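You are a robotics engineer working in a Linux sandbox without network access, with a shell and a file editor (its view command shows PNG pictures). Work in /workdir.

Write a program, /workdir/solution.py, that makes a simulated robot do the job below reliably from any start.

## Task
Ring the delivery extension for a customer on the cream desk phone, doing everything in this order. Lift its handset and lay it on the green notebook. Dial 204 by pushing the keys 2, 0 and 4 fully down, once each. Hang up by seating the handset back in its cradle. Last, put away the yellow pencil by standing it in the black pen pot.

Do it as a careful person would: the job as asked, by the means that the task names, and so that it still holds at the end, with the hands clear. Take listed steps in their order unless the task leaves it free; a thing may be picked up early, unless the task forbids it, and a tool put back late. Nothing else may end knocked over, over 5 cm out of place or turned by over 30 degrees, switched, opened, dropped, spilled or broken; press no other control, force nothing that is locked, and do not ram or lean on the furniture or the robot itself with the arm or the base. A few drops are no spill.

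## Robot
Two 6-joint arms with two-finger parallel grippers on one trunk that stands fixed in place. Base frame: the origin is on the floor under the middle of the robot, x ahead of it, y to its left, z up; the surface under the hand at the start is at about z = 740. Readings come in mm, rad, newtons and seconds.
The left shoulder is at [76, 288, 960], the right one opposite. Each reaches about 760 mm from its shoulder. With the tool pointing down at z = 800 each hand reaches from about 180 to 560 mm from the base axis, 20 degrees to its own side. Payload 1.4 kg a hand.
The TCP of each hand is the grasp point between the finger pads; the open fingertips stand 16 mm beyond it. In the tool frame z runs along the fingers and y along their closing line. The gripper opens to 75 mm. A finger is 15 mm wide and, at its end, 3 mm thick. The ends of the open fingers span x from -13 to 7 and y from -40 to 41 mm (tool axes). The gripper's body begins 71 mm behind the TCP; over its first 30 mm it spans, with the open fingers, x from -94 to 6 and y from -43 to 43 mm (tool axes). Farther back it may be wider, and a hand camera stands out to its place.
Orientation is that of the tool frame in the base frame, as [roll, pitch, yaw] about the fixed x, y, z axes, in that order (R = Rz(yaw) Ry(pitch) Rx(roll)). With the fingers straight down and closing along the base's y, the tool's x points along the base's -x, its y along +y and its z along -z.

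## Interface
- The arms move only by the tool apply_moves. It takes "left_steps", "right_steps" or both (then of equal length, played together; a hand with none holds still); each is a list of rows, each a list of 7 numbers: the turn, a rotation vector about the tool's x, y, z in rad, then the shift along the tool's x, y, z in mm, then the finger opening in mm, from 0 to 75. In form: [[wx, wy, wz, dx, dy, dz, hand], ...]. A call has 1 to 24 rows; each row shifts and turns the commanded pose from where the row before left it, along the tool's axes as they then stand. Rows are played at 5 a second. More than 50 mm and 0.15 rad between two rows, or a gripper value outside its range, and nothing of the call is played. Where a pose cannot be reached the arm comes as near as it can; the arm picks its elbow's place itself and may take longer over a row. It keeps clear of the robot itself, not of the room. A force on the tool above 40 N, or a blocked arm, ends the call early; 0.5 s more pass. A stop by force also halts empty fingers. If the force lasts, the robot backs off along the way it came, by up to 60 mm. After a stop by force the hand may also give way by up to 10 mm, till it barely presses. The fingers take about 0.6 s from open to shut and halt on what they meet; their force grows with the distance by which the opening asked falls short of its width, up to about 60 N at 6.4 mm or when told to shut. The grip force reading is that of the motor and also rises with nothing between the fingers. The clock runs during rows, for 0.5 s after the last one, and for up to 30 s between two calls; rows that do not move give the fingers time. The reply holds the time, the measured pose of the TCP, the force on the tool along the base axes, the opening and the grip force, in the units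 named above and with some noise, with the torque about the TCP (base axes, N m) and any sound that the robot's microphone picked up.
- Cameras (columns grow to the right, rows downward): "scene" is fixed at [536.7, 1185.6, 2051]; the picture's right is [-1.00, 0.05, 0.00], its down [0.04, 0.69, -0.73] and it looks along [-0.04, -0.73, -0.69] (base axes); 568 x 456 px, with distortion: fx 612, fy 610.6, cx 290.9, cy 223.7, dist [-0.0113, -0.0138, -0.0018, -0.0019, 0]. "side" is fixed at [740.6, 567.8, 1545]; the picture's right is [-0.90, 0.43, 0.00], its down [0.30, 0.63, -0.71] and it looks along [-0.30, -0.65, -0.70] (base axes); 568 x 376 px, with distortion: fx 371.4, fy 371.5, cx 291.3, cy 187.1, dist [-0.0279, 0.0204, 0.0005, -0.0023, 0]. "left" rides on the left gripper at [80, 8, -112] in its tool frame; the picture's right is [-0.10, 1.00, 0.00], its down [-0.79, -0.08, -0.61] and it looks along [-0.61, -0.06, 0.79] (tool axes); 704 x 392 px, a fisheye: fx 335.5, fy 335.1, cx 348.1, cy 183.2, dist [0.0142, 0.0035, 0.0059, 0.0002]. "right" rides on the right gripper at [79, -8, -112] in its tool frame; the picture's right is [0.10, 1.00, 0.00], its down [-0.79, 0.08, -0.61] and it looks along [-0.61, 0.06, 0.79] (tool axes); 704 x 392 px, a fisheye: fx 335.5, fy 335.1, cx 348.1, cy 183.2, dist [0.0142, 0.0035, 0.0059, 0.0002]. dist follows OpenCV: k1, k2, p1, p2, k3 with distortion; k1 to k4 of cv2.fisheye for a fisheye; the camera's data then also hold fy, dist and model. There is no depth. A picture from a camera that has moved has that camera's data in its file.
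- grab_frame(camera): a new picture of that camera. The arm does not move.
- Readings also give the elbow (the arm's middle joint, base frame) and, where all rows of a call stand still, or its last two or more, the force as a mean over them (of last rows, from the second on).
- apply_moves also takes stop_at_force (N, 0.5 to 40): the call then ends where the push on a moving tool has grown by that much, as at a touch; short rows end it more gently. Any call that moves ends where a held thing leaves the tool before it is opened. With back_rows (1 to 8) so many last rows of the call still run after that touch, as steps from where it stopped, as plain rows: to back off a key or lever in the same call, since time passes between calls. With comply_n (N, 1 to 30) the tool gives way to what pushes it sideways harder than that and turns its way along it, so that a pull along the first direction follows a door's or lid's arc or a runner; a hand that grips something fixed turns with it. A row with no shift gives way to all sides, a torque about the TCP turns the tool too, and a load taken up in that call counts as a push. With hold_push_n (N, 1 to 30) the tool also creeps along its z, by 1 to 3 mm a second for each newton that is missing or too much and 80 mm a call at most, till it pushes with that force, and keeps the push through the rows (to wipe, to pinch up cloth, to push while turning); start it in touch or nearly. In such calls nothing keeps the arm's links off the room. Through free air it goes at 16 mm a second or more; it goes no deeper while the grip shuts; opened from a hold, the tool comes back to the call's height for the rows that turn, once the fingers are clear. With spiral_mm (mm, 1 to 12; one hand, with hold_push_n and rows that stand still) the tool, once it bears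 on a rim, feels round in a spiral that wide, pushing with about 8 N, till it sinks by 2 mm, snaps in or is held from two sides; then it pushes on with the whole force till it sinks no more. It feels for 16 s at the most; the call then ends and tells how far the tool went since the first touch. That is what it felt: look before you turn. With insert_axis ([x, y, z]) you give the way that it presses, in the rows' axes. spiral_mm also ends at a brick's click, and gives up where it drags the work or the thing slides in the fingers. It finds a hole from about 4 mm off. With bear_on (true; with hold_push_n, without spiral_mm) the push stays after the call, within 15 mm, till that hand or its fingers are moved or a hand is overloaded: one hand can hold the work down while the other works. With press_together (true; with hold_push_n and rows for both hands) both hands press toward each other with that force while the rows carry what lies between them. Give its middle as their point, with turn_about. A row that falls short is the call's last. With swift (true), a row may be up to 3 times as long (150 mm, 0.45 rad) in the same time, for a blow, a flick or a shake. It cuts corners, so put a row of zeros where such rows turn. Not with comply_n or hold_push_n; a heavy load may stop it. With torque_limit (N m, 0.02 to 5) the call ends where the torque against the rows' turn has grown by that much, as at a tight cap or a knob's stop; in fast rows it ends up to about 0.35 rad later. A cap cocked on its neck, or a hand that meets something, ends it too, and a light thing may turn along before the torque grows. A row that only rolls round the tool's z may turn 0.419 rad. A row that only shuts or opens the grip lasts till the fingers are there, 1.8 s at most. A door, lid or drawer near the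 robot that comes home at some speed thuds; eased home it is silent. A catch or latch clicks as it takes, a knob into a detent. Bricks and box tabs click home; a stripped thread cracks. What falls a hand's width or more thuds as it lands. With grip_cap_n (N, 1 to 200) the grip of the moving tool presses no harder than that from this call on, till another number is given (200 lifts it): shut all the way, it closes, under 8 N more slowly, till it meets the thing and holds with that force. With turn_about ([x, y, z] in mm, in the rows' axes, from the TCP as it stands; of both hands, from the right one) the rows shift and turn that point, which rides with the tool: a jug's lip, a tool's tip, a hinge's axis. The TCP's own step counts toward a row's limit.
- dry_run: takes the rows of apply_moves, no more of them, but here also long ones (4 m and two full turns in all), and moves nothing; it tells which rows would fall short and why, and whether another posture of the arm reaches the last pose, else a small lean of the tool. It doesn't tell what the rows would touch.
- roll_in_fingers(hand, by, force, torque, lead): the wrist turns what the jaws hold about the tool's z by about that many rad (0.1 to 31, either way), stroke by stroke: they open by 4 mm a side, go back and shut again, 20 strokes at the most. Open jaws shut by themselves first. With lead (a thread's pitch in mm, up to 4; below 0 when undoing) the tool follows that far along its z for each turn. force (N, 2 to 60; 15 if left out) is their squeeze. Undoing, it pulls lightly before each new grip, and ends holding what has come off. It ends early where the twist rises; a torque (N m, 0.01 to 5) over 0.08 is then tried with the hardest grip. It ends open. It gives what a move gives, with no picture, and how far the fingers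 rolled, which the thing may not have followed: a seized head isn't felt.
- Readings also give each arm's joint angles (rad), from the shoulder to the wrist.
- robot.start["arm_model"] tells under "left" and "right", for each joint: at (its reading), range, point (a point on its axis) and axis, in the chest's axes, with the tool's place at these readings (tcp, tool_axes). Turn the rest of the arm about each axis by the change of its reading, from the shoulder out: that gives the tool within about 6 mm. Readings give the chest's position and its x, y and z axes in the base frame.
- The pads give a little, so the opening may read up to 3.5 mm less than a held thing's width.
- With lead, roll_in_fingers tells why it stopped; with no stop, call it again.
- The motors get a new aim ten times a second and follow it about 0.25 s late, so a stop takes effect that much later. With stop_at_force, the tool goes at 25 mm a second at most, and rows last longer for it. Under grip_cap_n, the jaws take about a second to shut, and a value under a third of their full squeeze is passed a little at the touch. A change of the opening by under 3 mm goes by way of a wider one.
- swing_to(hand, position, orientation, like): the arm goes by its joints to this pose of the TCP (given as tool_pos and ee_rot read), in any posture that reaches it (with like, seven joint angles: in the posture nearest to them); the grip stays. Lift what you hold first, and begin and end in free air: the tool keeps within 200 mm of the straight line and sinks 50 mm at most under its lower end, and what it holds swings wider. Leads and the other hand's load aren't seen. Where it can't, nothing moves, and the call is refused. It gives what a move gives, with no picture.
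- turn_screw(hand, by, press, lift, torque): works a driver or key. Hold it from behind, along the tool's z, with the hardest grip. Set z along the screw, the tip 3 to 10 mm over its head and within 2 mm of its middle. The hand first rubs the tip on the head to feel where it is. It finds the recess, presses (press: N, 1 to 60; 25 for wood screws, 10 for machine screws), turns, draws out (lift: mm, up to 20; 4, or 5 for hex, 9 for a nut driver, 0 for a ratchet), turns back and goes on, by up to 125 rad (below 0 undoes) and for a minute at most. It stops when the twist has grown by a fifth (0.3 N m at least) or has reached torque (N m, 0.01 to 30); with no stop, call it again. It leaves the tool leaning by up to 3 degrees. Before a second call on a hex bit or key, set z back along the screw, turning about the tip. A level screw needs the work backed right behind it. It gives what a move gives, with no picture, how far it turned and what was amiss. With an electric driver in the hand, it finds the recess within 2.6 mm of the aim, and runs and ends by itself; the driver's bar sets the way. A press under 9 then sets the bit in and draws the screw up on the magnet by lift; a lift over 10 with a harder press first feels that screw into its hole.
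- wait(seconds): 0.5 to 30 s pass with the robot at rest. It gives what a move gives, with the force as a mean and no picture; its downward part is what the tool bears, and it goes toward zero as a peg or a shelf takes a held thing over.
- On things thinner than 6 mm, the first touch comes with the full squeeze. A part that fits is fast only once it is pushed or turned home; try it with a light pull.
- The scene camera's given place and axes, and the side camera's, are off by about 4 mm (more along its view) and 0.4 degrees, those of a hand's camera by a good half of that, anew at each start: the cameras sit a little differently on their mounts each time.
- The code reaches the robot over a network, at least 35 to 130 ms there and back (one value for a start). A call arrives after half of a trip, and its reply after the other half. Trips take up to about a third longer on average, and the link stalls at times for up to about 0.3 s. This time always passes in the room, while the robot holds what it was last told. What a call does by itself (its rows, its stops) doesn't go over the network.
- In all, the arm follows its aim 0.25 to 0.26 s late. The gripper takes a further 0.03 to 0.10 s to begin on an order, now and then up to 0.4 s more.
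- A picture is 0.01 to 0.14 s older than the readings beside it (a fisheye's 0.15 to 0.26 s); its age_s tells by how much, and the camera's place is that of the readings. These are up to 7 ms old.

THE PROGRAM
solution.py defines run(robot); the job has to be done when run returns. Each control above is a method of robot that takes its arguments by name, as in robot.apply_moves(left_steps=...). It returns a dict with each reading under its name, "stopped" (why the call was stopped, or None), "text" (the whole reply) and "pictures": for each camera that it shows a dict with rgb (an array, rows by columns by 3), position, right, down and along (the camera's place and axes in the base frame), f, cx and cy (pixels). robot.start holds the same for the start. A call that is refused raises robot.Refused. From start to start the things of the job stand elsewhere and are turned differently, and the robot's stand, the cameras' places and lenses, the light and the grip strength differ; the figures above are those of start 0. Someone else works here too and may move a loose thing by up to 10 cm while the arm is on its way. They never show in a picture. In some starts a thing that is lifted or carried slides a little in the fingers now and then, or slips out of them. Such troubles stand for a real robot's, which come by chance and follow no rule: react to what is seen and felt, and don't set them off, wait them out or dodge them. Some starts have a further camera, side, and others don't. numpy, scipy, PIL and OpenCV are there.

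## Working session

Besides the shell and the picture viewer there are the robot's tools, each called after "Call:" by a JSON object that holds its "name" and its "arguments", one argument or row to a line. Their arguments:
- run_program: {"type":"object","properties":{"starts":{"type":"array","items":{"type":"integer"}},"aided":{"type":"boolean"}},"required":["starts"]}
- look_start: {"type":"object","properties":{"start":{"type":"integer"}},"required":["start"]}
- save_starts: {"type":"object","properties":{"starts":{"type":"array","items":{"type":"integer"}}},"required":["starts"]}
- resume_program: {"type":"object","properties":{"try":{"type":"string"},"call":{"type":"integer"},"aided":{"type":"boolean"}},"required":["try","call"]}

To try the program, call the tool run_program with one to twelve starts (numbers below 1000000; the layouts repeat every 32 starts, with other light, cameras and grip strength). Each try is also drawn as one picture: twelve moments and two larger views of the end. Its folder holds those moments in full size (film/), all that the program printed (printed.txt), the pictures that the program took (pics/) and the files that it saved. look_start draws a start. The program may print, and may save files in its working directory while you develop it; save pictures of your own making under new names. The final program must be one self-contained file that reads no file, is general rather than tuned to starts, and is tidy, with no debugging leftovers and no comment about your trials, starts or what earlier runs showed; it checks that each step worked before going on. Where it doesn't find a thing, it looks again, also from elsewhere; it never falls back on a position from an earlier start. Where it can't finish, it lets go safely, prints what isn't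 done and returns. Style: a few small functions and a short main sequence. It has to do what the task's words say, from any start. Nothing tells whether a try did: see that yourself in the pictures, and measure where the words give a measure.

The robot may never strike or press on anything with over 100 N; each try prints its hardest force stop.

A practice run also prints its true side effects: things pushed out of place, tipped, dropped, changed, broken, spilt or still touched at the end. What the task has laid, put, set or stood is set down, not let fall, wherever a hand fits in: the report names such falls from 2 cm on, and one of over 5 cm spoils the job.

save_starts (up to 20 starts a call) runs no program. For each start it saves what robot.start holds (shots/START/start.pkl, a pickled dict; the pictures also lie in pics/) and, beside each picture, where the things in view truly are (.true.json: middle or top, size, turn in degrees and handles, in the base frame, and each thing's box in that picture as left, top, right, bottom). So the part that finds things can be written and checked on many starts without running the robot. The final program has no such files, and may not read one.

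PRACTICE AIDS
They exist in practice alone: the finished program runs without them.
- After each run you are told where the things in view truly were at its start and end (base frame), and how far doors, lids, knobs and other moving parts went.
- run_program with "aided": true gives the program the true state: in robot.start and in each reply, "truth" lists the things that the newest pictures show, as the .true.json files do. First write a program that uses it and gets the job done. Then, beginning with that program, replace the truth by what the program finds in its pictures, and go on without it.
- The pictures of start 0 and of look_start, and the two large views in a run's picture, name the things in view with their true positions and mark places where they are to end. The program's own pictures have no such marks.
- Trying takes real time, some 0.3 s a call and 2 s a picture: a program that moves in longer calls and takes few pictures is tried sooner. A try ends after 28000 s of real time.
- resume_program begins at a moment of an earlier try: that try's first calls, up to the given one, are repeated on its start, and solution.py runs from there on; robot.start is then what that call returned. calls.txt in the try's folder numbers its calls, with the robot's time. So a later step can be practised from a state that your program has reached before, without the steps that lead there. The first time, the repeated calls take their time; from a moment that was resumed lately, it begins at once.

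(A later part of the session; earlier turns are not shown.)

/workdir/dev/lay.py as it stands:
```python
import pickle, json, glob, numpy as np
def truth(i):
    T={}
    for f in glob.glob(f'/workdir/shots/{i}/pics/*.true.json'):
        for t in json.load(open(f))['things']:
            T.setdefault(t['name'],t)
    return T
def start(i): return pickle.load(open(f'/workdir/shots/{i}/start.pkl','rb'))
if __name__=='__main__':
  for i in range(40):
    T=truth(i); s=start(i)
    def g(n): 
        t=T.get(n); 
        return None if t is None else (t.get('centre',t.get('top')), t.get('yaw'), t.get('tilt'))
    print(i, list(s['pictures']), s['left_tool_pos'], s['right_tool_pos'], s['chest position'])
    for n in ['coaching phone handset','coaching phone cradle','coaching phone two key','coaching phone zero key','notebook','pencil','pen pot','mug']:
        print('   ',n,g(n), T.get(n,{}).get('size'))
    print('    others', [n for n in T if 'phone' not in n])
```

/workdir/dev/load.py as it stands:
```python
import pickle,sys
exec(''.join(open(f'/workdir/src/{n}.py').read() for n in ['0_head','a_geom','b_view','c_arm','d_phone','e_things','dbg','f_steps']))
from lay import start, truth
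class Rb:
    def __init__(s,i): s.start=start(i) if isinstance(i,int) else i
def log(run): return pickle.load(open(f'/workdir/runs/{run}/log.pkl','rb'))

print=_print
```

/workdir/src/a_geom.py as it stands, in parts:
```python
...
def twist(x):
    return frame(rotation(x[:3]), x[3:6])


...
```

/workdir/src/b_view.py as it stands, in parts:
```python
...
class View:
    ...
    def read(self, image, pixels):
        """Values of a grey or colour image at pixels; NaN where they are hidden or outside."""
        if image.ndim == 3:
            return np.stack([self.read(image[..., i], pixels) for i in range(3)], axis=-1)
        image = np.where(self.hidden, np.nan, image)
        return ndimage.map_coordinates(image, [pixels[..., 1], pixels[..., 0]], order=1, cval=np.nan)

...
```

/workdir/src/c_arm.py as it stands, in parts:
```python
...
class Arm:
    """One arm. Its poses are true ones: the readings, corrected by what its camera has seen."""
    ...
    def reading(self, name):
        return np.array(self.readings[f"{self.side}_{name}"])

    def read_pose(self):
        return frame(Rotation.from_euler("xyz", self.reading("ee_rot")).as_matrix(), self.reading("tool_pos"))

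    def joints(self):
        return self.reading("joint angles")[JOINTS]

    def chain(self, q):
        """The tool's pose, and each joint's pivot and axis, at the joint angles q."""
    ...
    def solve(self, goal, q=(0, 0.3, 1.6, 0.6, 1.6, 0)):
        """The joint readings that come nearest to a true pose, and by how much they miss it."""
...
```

View /workdir/dev/g.png

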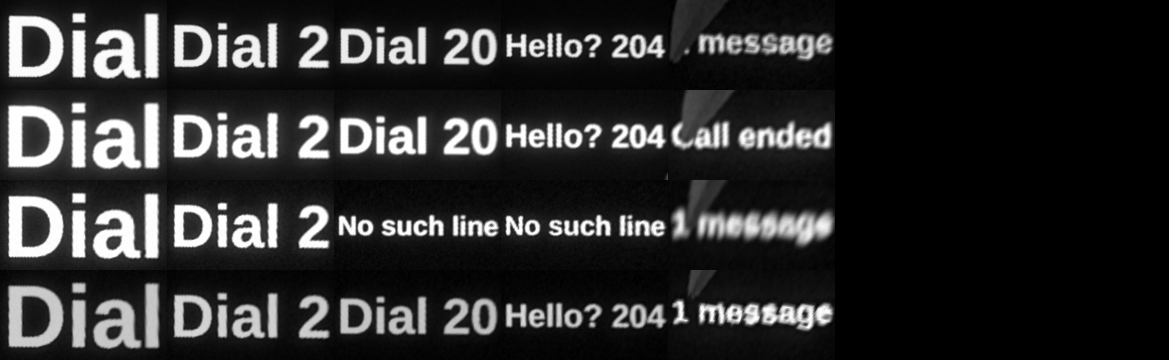

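```bash
cd /workdir/dev && cat > jt.py <<'E'
exec(open('load.py').read())
run,side,n0,n1=sys.argv[1],sys.argv[2],int(sys.argv[3]),int(sys.argv[4])
i=int(run.split('start')[1]); s=start(i%32); R=dict(s); a=Arm(Rb(i%32),side,R); a.low-=1; a.high+=1
L=log(run)['log']; C=None; last=None
for n,(name,k,out) in enumerate(L,1):
    rows=k.get(side+'_steps')
    if C is None: C=a.read_pose(); off=inv(a.chain(a.joints())[0])@C
    for r in rows or []: C=C@twist(np.array(r[:6]))
    if side+'_joint angles' in out: R.update(out)
    if out.get('stopped'): C=a.read_pose()
    if n0<=n<=n1 and rows:
        q=a.joints(); off=inv(a.chain(q)[0])@a.read_pose(); qc=a.solve(C@inv(off),q)[0]; 
        if last is None: last=q
        print(n,len(rows),'cmd-read',((qc-q)*1000).round().astype(int),'moved',((q-last)*1000).round().astype(int),a.reading('tool_pos'),(C[:3,3]-a.reading('tool_pos')),'click' in out['text']); last=q
E
python3 jt.py 011_start15 right 106 158
```

```text
106 2 cmd-read [  4  22 -18  11  -2   0] moved [0 0 0 0 0 0] [ 704.1 -114.9  847.8] [-1.   3.1 -8.9] False
107 2 cmd-read [ 2 14 -8  6 -4 -2] moved [ -2  45 -63  15  -4  -7] [ 710.7 -113.5  841.1] [-1.4  1.7 -6.6] False
108 1 cmd-read [  2  14 -11   7  -3   0] moved [ 0  2 -2  2  0  2] [ 711.  -113.3  841.8] [-0.8  1.5 -5.8] False
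109 1 cmd-read [  1  17 -15   8  -4  -1] moved [ 0  4 -7  0  0  0] [ 711.6 -112.9  841.4] [-0.3  1.  -6.4] False
110 1 cmd-read [  1  16 -12   7  -4  -1] moved [ 0  6 -8  2  0  0] [ 713.2 -112.9  840.9] [-0.7  1.  -6.9] False
111 1 cmd-read [  0  14 -10  10  -5  -1] moved [  0  11 -18   3   0   0] [ 714.9 -112.6  839.7] [-1.3  0.7 -6.6] False
112 1 cmd-read [ 0 13 -4  1 -3  0] moved [  0   7 -14  11   0   0] [ 716.  -112.4  839.3] [-1.2  0.5 -7.2] True
113 1 cmd-read [ 0 17 -7 -1 -4 -1] moved [  0   5 -10   7   0   0] [ 716.5 -112.4  839. ] [-0.6  0.4 -7.9] False
114 1 cmd-read [  0  24 -19   3  -4  -1] moved [ 0  2 -4  3  0  0] [ 716.6 -112.6  838.6] [ 0.5  0.6 -8.4] False
115 1 cmd-read [  0  24  -9 -15  -3  -1] moved [ -2   9 -19  21  -2   0] [ 717.1 -113.   838.6] [ 1.1  1.  -9.4] False
116 5 cmd-read [  2 -21  10 -12   0   1] moved [  4 -35  63 -19   2   0] [ 709.5 -113.4  837.8] [ 1.6  1.7 11.5] False
117 2 cmd-read [  4 -18  11 -10   2   4] moved [  3 -82 113 -61   2   3] [ 700.9 -112.7  854.3] [0.3 2.4 8.8] False
118 2 cmd-read [ 1  1  3 -1 -2  0] moved [0 1 6 0 3 6] [ 700.3 -113.2  851.8] [-1.   0.7 -1.7] False
121 3 cmd-read [ 4 15  7  4 -6 -3] moved [  9   7  15 133 -17  -6] [ 670.2 -111.   819.1] [ -6.2   2.2 -12.4] False
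122 2 cmd-read [ 2 16  3 -1 -5 -2] moved [-2 13 -3  8 -2  4] [ 667.9 -111.9  811.4] [ -3.8   1.2 -10.5] False
125 2 cmd-read [-3  9 -3 -2 -6 -6] moved [ -3  43 -49  23  -8 -14] [ 670.1 -112.4  800.2] [-0.2 -0.9 -3.9] False
126 2 cmd-read [ -5  12 -12   8  -5  -5] moved [ -2  26 -33   4  -2   0] [ 674.7 -112.5  796.6] [ 0.2 -2.6 -4.3] False
127 1 cmd-read [ -4  14 -15   6  -5  -4] moved [ -4   2 -11   3   0  -2] [ 677.6 -114.4  799.5] [ 1.1 -1.9 -3.6] False
128 1 cmd-read [-5 14 -8  4 -6 -6] moved [  0   7 -17   5   0   0] [ 680.2 -113.7  801.2] [-0.4 -2.6 -6.2] False
129 1 cmd-read [-5 14 -7  4 -6 -6] moved [ -1   7 -12   4   0   0] [ 681.4 -113.7  800.1] [-0.5 -2.6 -6.1] False
130 1 cmd-read [-5 12 -4  2 -6 -6] moved [  0   9 -14   5   0   0] [ 682.9 -113.8  799.1] [-0.9 -2.6 -6.1] False
131 1 cmd-read [-5 14 -4 -3 -6 -5] moved [  0   7 -14  12  -2  -2] [ 683.4 -113.8  798.6] [-0.3 -2.6 -6.5] True
132 1 cmd-read [ -5  19 -10  -1  -6  -5] moved [ 0  3 -6  2  0  0] [ 683.9 -114.1  798.4] [ 0.3 -2.3 -7.3] False
133 1 cmd-read [ -4  19  -6 -11  -2  -4] moved [ -2   7 -15  12  -3   0] [ 684.3 -114.1  798.2] [ 1.1 -2.4 -8.1] False
134 1 cmd-read [ -4  23  -9 -16   1  -4] moved [ -2   6 -13  12  -4  -1] [ 684.3 -114.   798. ] [ 2.2 -2.5 -8.9] False
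135 4 cmd-read [  0 -23  19 -18   4   4] moved [  5 -41  77 -24   4   1] [ 674.5 -113.1  796.8] [2.3 0.  9.8] False
136 2 cmd-read [  3 -21  12  -8   4   0] moved [  4 -75 112 -66   7  11] [ 668.2 -114.1  810.1] [0.7 1.7 9.1] False
139 3 cmd-read [ 2 11  7 -3  4  4] moved [  35   14 -127    7   36   24] [693.7 -91.2 850.3] [-2.4  0.3 -9.6] False
140 2 cmd-read [ 0 10  8  0  3  5] moved [ 0 18 12  1 -2  0] [688.6 -92.9 834.2] [-2.7 -1.3 -9.4] False
141 2 cmd-read [ 4 -7  7 -6  1  5] moved [ -4  -2 -14  14   6   0] [691.  -95.2 838.4] [-0.3  2.5  2.8] False
142 2 cmd-read [ 3  3  9 -7 -3  3] moved [  4   0  10 -10  -2   2] [688.6 -92.6 835.1] [-2.2  2.2 -4.2] False
143 2 cmd-read [ 1 -1  1 -7  1  2] moved [-2  0 -3  5 -2  2] [689.2 -92.9 836.2] [0.9 0.4 0.9] False
146 2 cmd-read [-4 15 -7  1 -6 -2] moved [  0  28 -35   0  -2  -4] [693.9 -91.7 832.7] [-0.2 -1.6 -6.7] False
147 2 cmd-read [-5 13 -7  6 -8  2] moved [ -3  40 -63  21  -1  -1] [700.7 -92.7 828.9] [-0.5 -2.  -5.8] False
148 1 cmd-read [-5 11 -2  2 -7  3] moved [ -2   7 -16   9  -2   0] [701.8 -92.8 829.4] [-0.7 -2.3 -6.4] False
149 1 cmd-read [-5 14 -5  2 -7  3] moved [ 0  4 -7  2  0  0] [702.6 -92.7 829.3] [-0.4 -2.5 -7.3] False
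150 1 cmd-read [-5  8  3 -1 -6  3] moved [  0  14 -19   8   0   0] [704.1 -92.6 826.8] [-0.8 -2.6 -5.8] False
151 1 cmd-read [-5  9  1 -1 -8  1] moved [  0   8 -14   6   0   0] [705.2 -92.6 826. ] [-0.7 -2.6 -5.9] False
152 1 cmd-read [-6 12 -1 -4 -8  1] moved [ -2   6 -10   7  -2   0] [705.7 -92.6 825.7] [-0.1 -2.7 -6.6] True
153 1 cmd-read [ -6  19 -10  -4  -7   1] moved [ 0  1 -5  5  0  0] [705.7 -92.8 825.6] [ 1.  -2.5 -7.5] False
154 1 cmd-read [-5 20 -9 -8 -3  1] moved [  0   9 -16  10  -3   0] [706.3 -92.6 825. ] [ 1.6 -2.8 -7.8] False
155 1 cmd-read [ -5  19   1 -26   0  -1] moved [ -2  10 -25  21  -4   0] [706.4 -92.4 824.8] [ 2.6 -3.  -8.6] False
156 4 cmd-read [  0 -24  13 -15   5   0] moved [  4 -47  91 -38   7   0] [698.6 -93.  824.7] [ 3.1 -0.2 12.9] False
157 2 cmd-read [  4 -22  18 -17   4   1] moved [  2 -85 119 -61   7   7] [692.3 -94.5 841.1] [0.5 2.3 9.7] False
158 2 cmd-read [ 4 -2  2  1  2 -5] moved [  3   0  19 -16  -2  -2] [689.6 -92.6 836.2] [-1.3  2.2  0.3] False
```

```bash
cd /workdir; cat build.sh; wc -l src/*.py; cat src/0_head.py src/a_geom.py src/b_view.py
```

```text
#!/bin/sh
cd /workdir; cat src/0_head.py src/a_geom.py src/b_view.py src/c_arm.py src/d_phone.py src/e_things.py src/dbg.py src/f_steps.py > solution.py; python3 -c "import ast;ast.parse(open('/workdir/solution.py').read())"; wc -l solution.py
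   18 src/0_head.py
   54 src/a_geom.py
   90 src/b_view.py
  247 src/c_arm.py
  131 src/d_phone.py
   41 src/dbg.py
  101 src/e_things.py
  319 src/f_steps.py
 1001 total
"""Ring extension 204 on the desk phone, hang up, and put the pencil in its pot.

Lengths are in mm and angles in degrees; a pose is a 4 x 4 matrix in the base frame.
"""
from collections import namedtuple
from itertools import pairwise, product
from types import SimpleNamespace

import cv2
import numpy as np
from numpy.linalg import inv, norm
from scipy import ndimage
from scipy.optimize import least_squares
from scipy.spatial.transform import Rotation

DESK = 740.0


# ---------------------------------------------------------------- geometry

def rotation(vector):
    return Rotation.from_rotvec(vector).as_matrix()


def rotvec(R):
    return Rotation.from_matrix(R).as_rotvec()


def frame(R=np.eye(3), p=(0, 0, 0)):
    T = np.eye(4)
    T[:3, :3], T[:3, 3] = R, p
    return T


def shift(*p):
    return frame(p=np.ravel(p))


def turn(axis, degrees):
    return frame(rotation(np.radians(degrees) * np.eye(3)["xyz".index(axis)]))


def twist(x):
    return frame(rotation(x[:3]), x[3:6])


def apply(T, points):
    return np.asarray(points) @ T[:3, :3].T + T[:3, 3]


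def unit(v):
    return v / (norm(v, axis=-1, keepdims=True) + 1e-12)


def gap(A, B):
    """Distance (mm) and angle (degrees) between two poses."""
    return norm(A[:3, 3] - B[:3, 3]), np.degrees(norm(rotvec(A[:3, :3].T @ B[:3, :3])))


def between(A, B, t):
    return frame(A[:3, :3] @ rotation(t * rotvec(A[:3, :3].T @ B[:3, :3])), (1 - t) * A[:3, 3] + t * B[:3, 3])


def heading(v):
    return np.degrees(np.arctan2(v[1], v[0]))


def hand_pose(position, yaw, pitch, roll=0):
    """Fingers point along yaw, pitch degrees below level; with no roll the camera hangs underneath."""
    return shift(position) @ turn("z", yaw) @ turn("y", 90 + pitch) @ turn("z", roll)


# ---------------------------------------------------------------- pictures

def camera_pose(picture):
    axes = np.column_stack([picture["right"], picture["down"], picture["along"]])
    return frame(Rotation.from_matrix(axes).as_matrix(), picture["position"])


class View:
    """A picture and the place of its camera. What `hidden` masks counts as unseen."""

    def __init__(self, picture, pose=None):
        self.picture = picture
        self.pose = camera_pose(picture) if pose is None else pose
        self.rgb = picture["rgb"].astype(np.float32)
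        self.light = np.sqrt(self.rgb.mean(axis=2))
        self.hidden = np.zeros(self.light.shape, np.uint8)

    def project(self, points, T=np.eye(4)):
        """Pixels of points that are given in the frame T."""
        p, d = self.picture, self.picture["dist"]
        x, y, z = np.moveaxis(apply(inv(self.pose) @ T, points), -1, 0)
        if p["model"] == "fisheye":
            r = np.hypot(x, y) + 1e-9
            t = np.arctan2(r, z)
            k = t * (1 + t**2 * (d[0] + t**2 * (d[1] + t**2 * (d[2] + t**2 * d[3])))) / r
            a, b = k * x, k * y
        else:
            x, y = np.clip([x, y] / np.maximum(z, 1), -1.2, 1.2)
            s = x * x + y * y
            k = 1 + s * (d[0] + s * (d[1] + s * d[4]))
            a = k * x + 2 * d[2] * x * y + d[3] * (s + 2 * x * x)
            b = k * y + 2 * d[3] * x * y + d[2] * (s + 2 * y * y)
        return np.stack([p["f"] * a + p["cx"], p["fy"] * b + p["cy"]], axis=-1)

    def read(self, image, pixels):
        """Values of a grey or colour image at pixels; NaN where they are hidden or outside."""
        if image.ndim == 3:
            return np.stack([self.read(image[..., i], pixels) for i in range(3)], axis=-1)
        image = np.where(self.hidden, np.nan, image)
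        return ndimage.map_coordinates(image, [pixels[..., 1], pixels[..., 0]], order=1, cval=np.nan)

    def hide(self, points, T, margin=5):
        hull = cv2.convexHull(np.int32(self.project(points, T).clip(-3000, 3000)))
        cv2.fillConvexPoly(self.hidden, hull, 1)
        cv2.polylines(self.hidden, [hull], True, 1, 2 * margin)


def find_edges(view, image, T, points, normals, tangents, reach):
    """Seeks a rise of a grey image, or any change of a colour image, along each normal, up to `reach` mm away.

    Returns which points have one, its pixel and the direction across it."""
    steps = np.arange(-24, 25) * reach / 14
    profiles = view.read(image, view.project(points[:, None] + normals[:, None] * steps[:, None], T))
    slopes = ndimage.gaussian_filter1d(profiles, 4, axis=1, order=1, truncate=2.4)[:, 10:-10]
    if image.ndim == 3:
        slopes = norm(slopes, axis=2)
    seen = np.isfinite(slopes).all(axis=1)
    slopes = np.nan_to_num(slopes)
    best = slopes[:, 1:-1].argmax(axis=1) + 1
    a, b, c = (slopes[np.arange(len(points)), best + i] for i in (-1, 0, 1))
    found = seen & (b >= np.maximum(a, c)) & (b > 0.2 * np.percentile(b[seen], 75) if seen.any() else False)
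    offsets = (best - 14 + np.clip(0.5 * (a - c) / (a - 2 * b + c - 1e-9), -1, 1)) * reach / 14
    edge = points + normals * offsets[:, None]
    pixels = view.project(edge, T)
    return seen, found, pixels, unit(view.project(edge + tangents, T) - pixels)[:, ::-1] * [1, -1]


def fit_edges(view, image, T, outline, reaches, spread, within=0.8):
    """Moves the pose T until the model's outline lies on the picture's edges.

    `outline` gives points, normals and tangents as seen from an eye in the model's frame; `spread`
    tells how far T may be off (degrees about, then mm along its axes). Returns the pose, the number
    of points that agree with it, and the number in view."""
    scale = np.r_[np.radians(spread[:3]), spread[3:]]
    x = np.zeros(6)
    for reach in reaches:
        pose = T @ twist(x * scale)
        points, normals, tangents = outline(apply(inv(pose), view.pose[:3, 3]))
        seen, found, pixels, across = find_edges(view, image, pose, points, normals, tangents, reach)
        if found.sum() < 8:
            return T, 0, seen.sum()

        def misses(x):
            return np.sum((view.project(points[found], T @ twist(x * scale)) - pixels[found]) * across[found], axis=1)

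        soft = max(0.4, reach / 4)
        x = least_squares(lambda x: np.r_[np.arcsinh(misses(x) / soft), x], x, loss="cauchy", f_scale=2, max_nfev=30).x
    return T @ twist(x * scale), np.sum(abs(misses(x)) < within), seen.sum()
```

```bash
cd /workdir; cat src/c_arm.py src/d_phone.py
```

```text
# ---------------------------------------------------------------- arms

JOINTS = [0, 1, 3, 4, 5, 6]
SLACK = np.array([2.5, 10, 6.5, 4, 3.5, 4]) / 1000  # rad by which friction lets each joint trail its aim
TIP = np.array([1.0, 0.0, 16.0])
FINGER = np.array([(x, y, z) for z, back, thick in [(16, -5, 3), (-15, -25, 8), (-45, -55, 18), (-71, -94, 24)]
                   for x in (back, 7) for y in (0, thick)])
FINGER_RIM = np.array([(-37.3, 0, -32.8), (-20.9, 0, -5.8), (-4.5, 0, 14.7), (6.8, 0, 14.4), (6.8, 2.6, 14.4),
                       (7.5, 7, -13), (7.5, 9.8, -19.8), (7.5, 15.2, -32.8)])  # as its camera sees it
BODY = np.array([*product(range(-94, 8, 20), range(-48, 49, 16), (-62, -100, -140)),
                 *product((30, 60, 100), (-28, 0, 28), (-95, -135))])  # with the camera
UP = np.array([0.0, 0.0, 1.0])


def finger_outline(eye):
    points, normals, tangents = [], [], []
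    for side in (1, -1):
        for a, b in pairwise((FINGER_RIM + [0, 37.5, 0]) * [1, side, 1]):
            for point in np.linspace(a, b, int(norm(b - a) / 4) + 4)[1:-1]:
                points.append(point)
                normals.append(side * np.cross(b - a, point - eye))
                tangents.append(b - a)
    return np.array(points), unit(np.array(normals)), unit(np.array(tangents))


class Unfinished(Exception):
    """A step that could not be done."""


class Dropped(Exception):
    """What the hand held is no longer in it."""


class Arm:
    """One arm. Its poses are true ones: the readings, corrected by what its camera has seen."""

    def __init__(self, robot, side, readings):
        self.robot, self.side, self.readings = robot, side, readings
        model, chest = robot.start["arm_model"][side], np.array(robot.start["chest position"])
        self.zero, self.limits, self.axes = (np.array(model[k])[JOINTS] for k in ("at", "range", "axis"))
        self.pivots = np.array(model["point"])[JOINTS] + chest
        self.tool = frame(Rotation.from_matrix(np.transpose(model["tool_axes"])).as_matrix(), model["tcp"] + chest)
        self.mount = inv(self.read_pose()) @ camera_pose(robot.start["pictures"][side])
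        self.offsets, self.base, self.sightings = np.zeros(6), np.zeros(3), []
        self.lead, self.pressing, self.opening, self.held = np.zeros(6), False, 75.0, 0
        self.shoulder, self.phone = self.pivots[0], None
        self.keep_within(35)

    def keep_within(self, overreach):
        """Keeps the joints off their ends and the elbow bent: nearly straight, the readings go astray."""
        self.low, self.high = self.limits.T + np.array([[1], [-1]]) * [0.05, 0.05, 0.05, 0.17, 0.15, 0.05]
        self.low[2] = 0.24 + 2 * np.arccos(1 - (11 + max(0, overreach)) / 528)

    def reading(self, name):
        return np.array(self.readings[f"{self.side}_{name}"])

    def read_pose(self):
        return frame(Rotation.from_euler("xyz", self.reading("ee_rot")).as_matrix(), self.reading("tool_pos"))

    def joints(self):
        return self.reading("joint angles")[JOINTS]

    def chain(self, q):
        """The tool's pose, and each joint's pivot and axis, at the joint angles q."""
        T, pivots, axes = np.eye(4), [], []
        for pivot, axis, R in zip(self.pivots, self.axes, rotation(self.axes * (q - self.zero)[:, None])):
            pivots.append(apply(T, pivot))
            axes.append(T[:3, :3] @ axis)
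            T = T @ frame(R, pivot - R @ pivot)
        return T @ self.tool, np.array(pivots), np.array(axes)

    def true_pose(self, q):
        return shift(self.base) @ self.chain(q + self.offsets)[0]

    def pose(self):
        q = self.joints()
        return self.true_pose(q) @ inv(self.chain(q)[0]) @ self.read_pose()

    def solve(self, goal, q=(0, 0.3, 1.6, 0.6, 1.6, 0)):
        """The joint readings that come nearest to a true pose, and by how much they miss it."""
        q = np.array(q)
        low, high = np.minimum(self.low, q), np.maximum(self.high, q)
        for _ in range(40):
            T, pivots, axes = self.chain(q + self.offsets)
            miss = np.r_[goal[:3, 3] - self.base - T[:3, 3], 200 * rotvec(goal[:3, :3] @ T[:3, :3].T)]
            if norm(miss) < 0.02:
                break
            jacobian = np.vstack([np.cross(axes, T[:3, 3] - pivots).T, 200 * axes.T])
            pull = jacobian.T @ miss
            jacobian[:, (q <= low) & (pull < 0) | (q >= high) & (pull > 0)] = 0
            step = np.linalg.solve(jacobian.T @ jacobian + 50 * np.eye(6), jacobian.T @ miss)
            q = np.clip(q + step * min(1, 0.4 / (abs(step).max() + 1e-9)), low, high)
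            if abs(step).max() < 1e-5:
                break
        return q, norm(miss)

    def reaches(self, *goals):
        return all(self.solve(goal)[1] < 0.5 for goal in goals)

    def bearing(self, point):
        return heading(point - self.shoulder)

    def play(self, rows):
        rows = [[*map(float, row), float(self.opening)] for row in rows]
        self.readings.update(self.robot.apply_moves(**{f"{self.side}_steps": rows}))
        if self.held and ("left the tool" in self.readings["text"] or self.reading("opening") < self.held / 2):
            self.held = 0
            raise Dropped
        return self.readings["stopped"]

    def rows_through(self, aims):
        rows = []
        for A, B in pairwise(self.chain(q)[0] for q in aims):
            distance, angle = gap(A, B)
            parts = int(max(distance / 48, angle / 8.3)) + 1
            for i in range(parts):
                step = inv(between(A, B, i / parts)) @ between(A, B, (i + 1) / parts)
                rows.append(np.r_[rotvec(step[:3, :3]), step[:3, 3]])
        return rows

    def move(self, goal, step=35, lead=None):
        """Goes straight to a pose, `step` mm a row. Tells why it stopped early.

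        Each joint's aim runs ahead of it by its slack, or by the given lead."""
        start = self.pose()
        distance, angle = gap(start, goal)
        path = [self.solve(start, self.joints())[0]]
        for t in np.linspace(0, 1, int(max(distance, 5 * angle) / step) + 2)[1:]:
            q, miss = self.solve(between(start, goal, t), path[-1])
            path.append(q)
        if miss > 50 and self.reaches(goal):
            path = np.linspace(path[0], self.solve(goal)[0], 2 * len(path))
        if lead is None:
            leads = SLACK * np.clip(np.diff(path, axis=0) / 0.002, -1, 1)
            last = self.lead if self.pressing else np.clip(self.lead, -SLACK, SLACK)  # what lies beyond it is sag
            aims = [path[0] + last, path[0] + leads[0], *(path[1:] + leads)]
        else:
            aims = [path[0] + self.lead, path[-1] + lead]
        rows, self.lead, self.pressing = self.rows_through(aims), np.zeros(6), lead is not None
        for i in range(0, len(rows), 24):
            if self.play(rows[i:i + 24]):
                return self.readings["stopped"]
        self.lead = aims[-1] - self.solve(self.pose(), path[-1])[0]
        return None

    def settle(self, goal, within=1.2, step=35):
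        """Moves to a pose and makes up for sag."""
        for _ in range(5):
            stopped = self.move(goal, step)
            distance, angle = gap(self.pose(), goal)
            DEBUG_MOVE(self, distance, angle)
            if stopped or max(distance, 2 * angle) < within:
                break
        return stopped

    def creep(self, start, way, reach, step=1.5):
        """Runs up to a pose and inches on, with no joint turning back. Yields how far the tool lags after each step."""
        self.move(start)
        lead = self.lead
        for depth in np.arange(step, reach, step):
            if self.move(shift(way * depth) @ start, lead=lead):
                return
            yield depth - way @ (self.pose() - start)[:3, 3]

    def touch(self, start, way, reach, give=4):
        """Inches on until something holds the tool up. Tells whether anything did."""
        return any(DEBUG_LAG(lag) > give for lag in self.creep(start, way, reach, 2))

    def grip(self, opening):
        self.opening, self.held = opening, 0
        self.play(np.zeros((3, 6)))

    def take(self, least, most):
        """Shuts the fingers on a thing whose width lies in that range."""
        self.grip(0)
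        DEBUG("take", self.reading("opening"))
        if not least < self.reading("opening") < most:
            raise Dropped
        self.held = float(self.reading("opening"))

    def gripper(self, opening):
        """The corners of the two fingers, in the tool's frame."""
        return [(FINGER + [0, opening / 2, 0]) * [1, side, 1] for side in (1, -1)]

    def picture(self):
        self.readings.update(self.robot.wait(seconds=0.5))
        return self.robot.grab_frame(camera=self.side)["pictures"][self.side]

    def look(self):
        """A view from the hand at rest, with the gripper masked out."""
        view = View(self.picture(), self.pose() @ self.mount)
        for finger, i in product(self.gripper(self.reading("opening")), range(0, len(FINGER) - 4, 4)):
            view.hide(finger[i:i + 8], self.pose())
        view.hidden[int(view.project(np.array([7.0, 0, -58]), self.pose())[1]):] = 1
        DEBUG_VIEW(self, view)
        return view

    def align_camera(self):
        """Learns how the camera sits on the hand from where it sees the open fingers against the desk."""
        self.rise(200)
        self.grip(75)
        lightest = 0
        for x, y in [(330, 0.5), (330, 1.1), (400, 0.8), (280, 0.8)]:
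            self.move(hand_pose([x, y * self.shoulder[1], DESK + 200], 0, 95))
            view = View(self.picture(), self.mount)
            lightest = np.maximum(lightest, np.sqrt(view.rgb.max(axis=2)))
            T, agree, seen = fit_edges(view, lightest, np.eye(4), finger_outline, (8, 6, 4, 2, 1.5), (0.15,) * 3 + (3,) * 3)
            DEBUG("align", self.side, agree, seen, apply(T, TIP) - TIP)
            if agree > 0.9 * seen:
                break
        self.mount = inv(T) @ self.mount

    def viewpoint(self, point, distance, yaw, pitch):
        """The pose from which the camera sees a point just above the fingertips."""
        hand = hand_pose((0, 0, 0), yaw, pitch)
        return shift(point - apply(hand @ self.mount, distance * unit(np.array([0, -0.2, 1])))) @ hand

    def rise(self, height=300):
        """Goes straight up until the tool is that high over the desk."""
        missing = DESK + height - self.pose()[2, 3]
        if missing > 20:
            self.move(shift(missing * UP) @ self.pose())

    def park(self):
        self.rise(240)
        self.move(hand_pose(self.shoulder * [1, 1.05, 0] + [230, 0, DESK + 350], 0, 50))

    def calibrate(self, seen, height, upward):
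        """Fits the joints' offsets to the sightings of a thing of known height and tilt. Returns its pose anew."""
        q, in_hand = self.joints(), inv(self.pose()) @ seen
        self.sightings.append((q, inv(self.true_pose(q)) @ seen, norm(in_hand[:3, 3]) / 250 + 0.7))
        home = np.array([0, 0.47, 1.63, 1.04, 1.57, 0])
        spread = np.r_[np.radians([1, 1, 1, 5, 2, 2]), 30, 30, 30]

        def misses(x):
            self.offsets, self.base = np.split(x * spread, [6])
            out = [x, (self.true_pose(home) - self.chain(home)[0])[:3, 3] / 6]
            for q, sighting, doubt in self.sightings[-12:]:
                T = self.true_pose(q) @ sighting
                out.append(np.r_[np.degrees(T[:2, :3] @ upward) / 0.5, (T[2, 3] - height) / 2.5] / doubt)
            return np.concatenate(out)

        misses(least_squares(misses, np.r_[self.offsets, self.base] / spread, loss="soft_l1", f_scale=2).x)
        self.keep_within(self.base[0])
        return self.pose() @ in_hand


# ---------------------------------------------------------------- the phone
# Its frame sits on top of the 5 key: x to the right, y up the face, z out of it.

SLOPE = 50
KEYS = {name: (21.0 * (i % 3 - 1), 18.5 * (1 - i // 3)) for i, name in enumerate("123456789*0#")}
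DARK_PATCHES = ([(x, y, 7.7, 5.8, 0, 1.4) for x, y in KEYS.values()]
                + [(x, y, 10.9, 6.2, 0, 1.4) for x, y in [(-52.2, 18.5), (-52.2, -9.5), (55.1, 18.5), (55.1, -9.5), (55.1, -37)]]
                + [(1.9, 106.9, 55.4, 32.3, 2.1, 0)])  # keys and display: middle, half size, top, height
BEZEL = 57.2


def phone_pose(x, y, yaw):
    return shift(x, y, DESK + 70) @ turn("z", yaw - 90) @ turn("x", SLOPE)


def face_outline(eye):
    points, normals = [(x, BEZEL, -2.2) for x in np.linspace(-60, 65, 16)], [(0, -1, 0)] * 16
    for x, y, a, b, top, height in DARK_PATCHES:
        for nx, ny in [(1, 0), (-1, 0), (0, 1), (0, -1)]:
            z = top - height * (nx * (eye[0] - x) + ny * (eye[1] - y) > 0)
            for t in np.linspace(-0.6, 0.6, 3) if height else np.linspace(-0.92, 0.92, 14):
                points.append((x + a * (nx + t * abs(ny)), y + b * (ny + t * abs(nx)), z))
                normals.append((nx, ny, 0))
    return np.array(points), np.array(normals), np.cross(normals, [0, 0, 1])


def face_brightness(x, y):
    shade = np.where(y > BEZEL, 0.3, 1.0)
    for cx, cy, a, b, _, height in DARK_PATCHES:
        shade -= (0.7 if height else 0.3) * np.clip((a - abs(x - cx)) / 3 + 0.5, 0, 1) * np.clip((b - abs(y - cy)) / 3 + 0.5, 0, 1)
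    return shade


def fine_pattern(image):
    """An image less most of its local mean, and zero where it is unseen."""
    seen = np.isfinite(image)
    mean = ndimage.gaussian_filter(np.nan_to_num(image), 3) / (ndimage.gaussian_filter(1.0 * seen, 3) + 1e-6)
    return np.float32(np.nan_to_num(image - mean))


def match_face(view, planes, across, along, cell=3):
    """The place in one of the planes that looks most like the phone's face: how much so, and its pose."""
    i, j = int(across / cell), int(along / cell)
    x, y = np.meshgrid(np.arange(-22 - i, 23 + i) * cell, np.arange(-16 - j, 50 + j) * cell)
    pattern = fine_pattern(face_brightness(x[j:-j, i:-i], y[j:-j, i:-i]))
    image, trials = cv2.GaussianBlur(view.light, (0, 0), 1.0), []
    for T in planes:
        flat = fine_pattern(view.read(image, view.project(np.dstack([x, y, 0 * x]), T)))
        energy = cv2.matchTemplate(flat**2 + 0.2, np.ones_like(pattern), cv2.TM_CCORR)
        _, score, _, at = cv2.minMaxLoc(cv2.matchTemplate(flat, pattern, cv2.TM_CCORR) / np.sqrt(energy) / norm(pattern))
        trials.append((score, T @ shift((at[0] - i) * cell, (at[1] - j) * cell, 0)))
    return max(trials, key=lambda trial: trial[0])


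def search_phone(view):
    """The phone's rough pose in a view from afar, or None."""
    planes = [turn("z", yaw) @ phone_pose(ahead, 0, 0) for yaw in range(-60, 61, 10) for ahead in range(450, 851, 33)]
    score, T = match_face(view, planes, 550, 90)
    DEBUG("search phone", score, T[:3, 3], heading(-T[:3, 2]))
    return T if score > 0.3 else None


def track_phone(view, guess):
    """The phone's exact pose in a close view, or None."""
    planes = [guess @ turn("z", roll) @ shift(0, 0, depth) for roll in (-5, 0, 5) for depth in range(-60, 61, 10)]
    for wide in (False, True):
        T = match_face(view, planes, 90, 90)[1] if wide else guess
        T, agree, seen = fit_edges(view, view.light, T, face_outline, (4, 4, 3, 2, 1.5), (8, 8, 8, 20, 20, 20))
        DEBUG("track", wide, agree, seen)
        if agree >= max(60, 0.75 * seen):
            return T
    return None


def see_phone(arm):
    """Looks at the phone, and corrects both its pose and the arm's. Returns the view, or None."""
    view = arm.look()
    T = track_phone(view, arm.phone)
    if T is None:
        return None
    arm.phone = arm.calibrate(T, DESK + 70, phone_pose(0, 0, 0)[2, :3])
    view.pose = arm.pose() @ arm.mount
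    DEBUG_PHONE(arm, view)
    return view


def find_phone(arm):
    """Seeks the phone from afar, then looks at it closely."""
    arm.rise(240)
    for aside, yaw in [(0.8, 0), (1, 35), (0.4, -25), (0.6, 10)]:
        side = np.sign(arm.shoulder[1])
        arm.move(hand_pose([290, aside * arm.shoulder[1], DESK + 340], side * yaw, 52))
        arm.phone = search_phone(arm.look())
        if arm.phone is not None:
            middle = apply(arm.phone, [0, 45, 0])
            yaw = arm.bearing(middle)
            arm.move(hand_pose(apply(turn("z", yaw), [370, 0, 0]) + [*arm.shoulder[:2], DESK + 260], yaw, 70))
            if view := see_phone(arm):
                return view
    raise Unfinished("the phone was not found")


def close_in(arm, stages):
    """Goes through poses that are given in the phone's frame, seeing the phone anew at each."""
    for _ in range(4):
        for stage in stages:
            expected = inv(arm.phone)
            arm.settle(arm.phone @ stage, 2.5)
            tool = arm.pose()
            view = see_phone(arm)
            if view is None or gap(expected @ tool, inv(arm.phone) @ arm.pose())[0] > 20:
                break
        else:
            return view
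        if view is None:
            arm.move(arm.pose() @ shift(0, 0, -80))
            find_phone(arm)
    raise Unfinished("the phone could not be kept in sight")


def read_display(arm, view):
    x, y = np.meshgrid(np.arange(-48.0, 52), np.arange(80.0, 134))
    return view.read(view.light, view.project(np.dstack([x, y, 0 * x + 2]), arm.phone))


def likeness(a, b):
    """How alike two readings of the display are, from -1 to 1."""
    seen = np.isfinite(a + b)
    return np.corrcoef(a[seen], b[seen])[0, 1] if seen.mean() > 0.2 else np.nan
```

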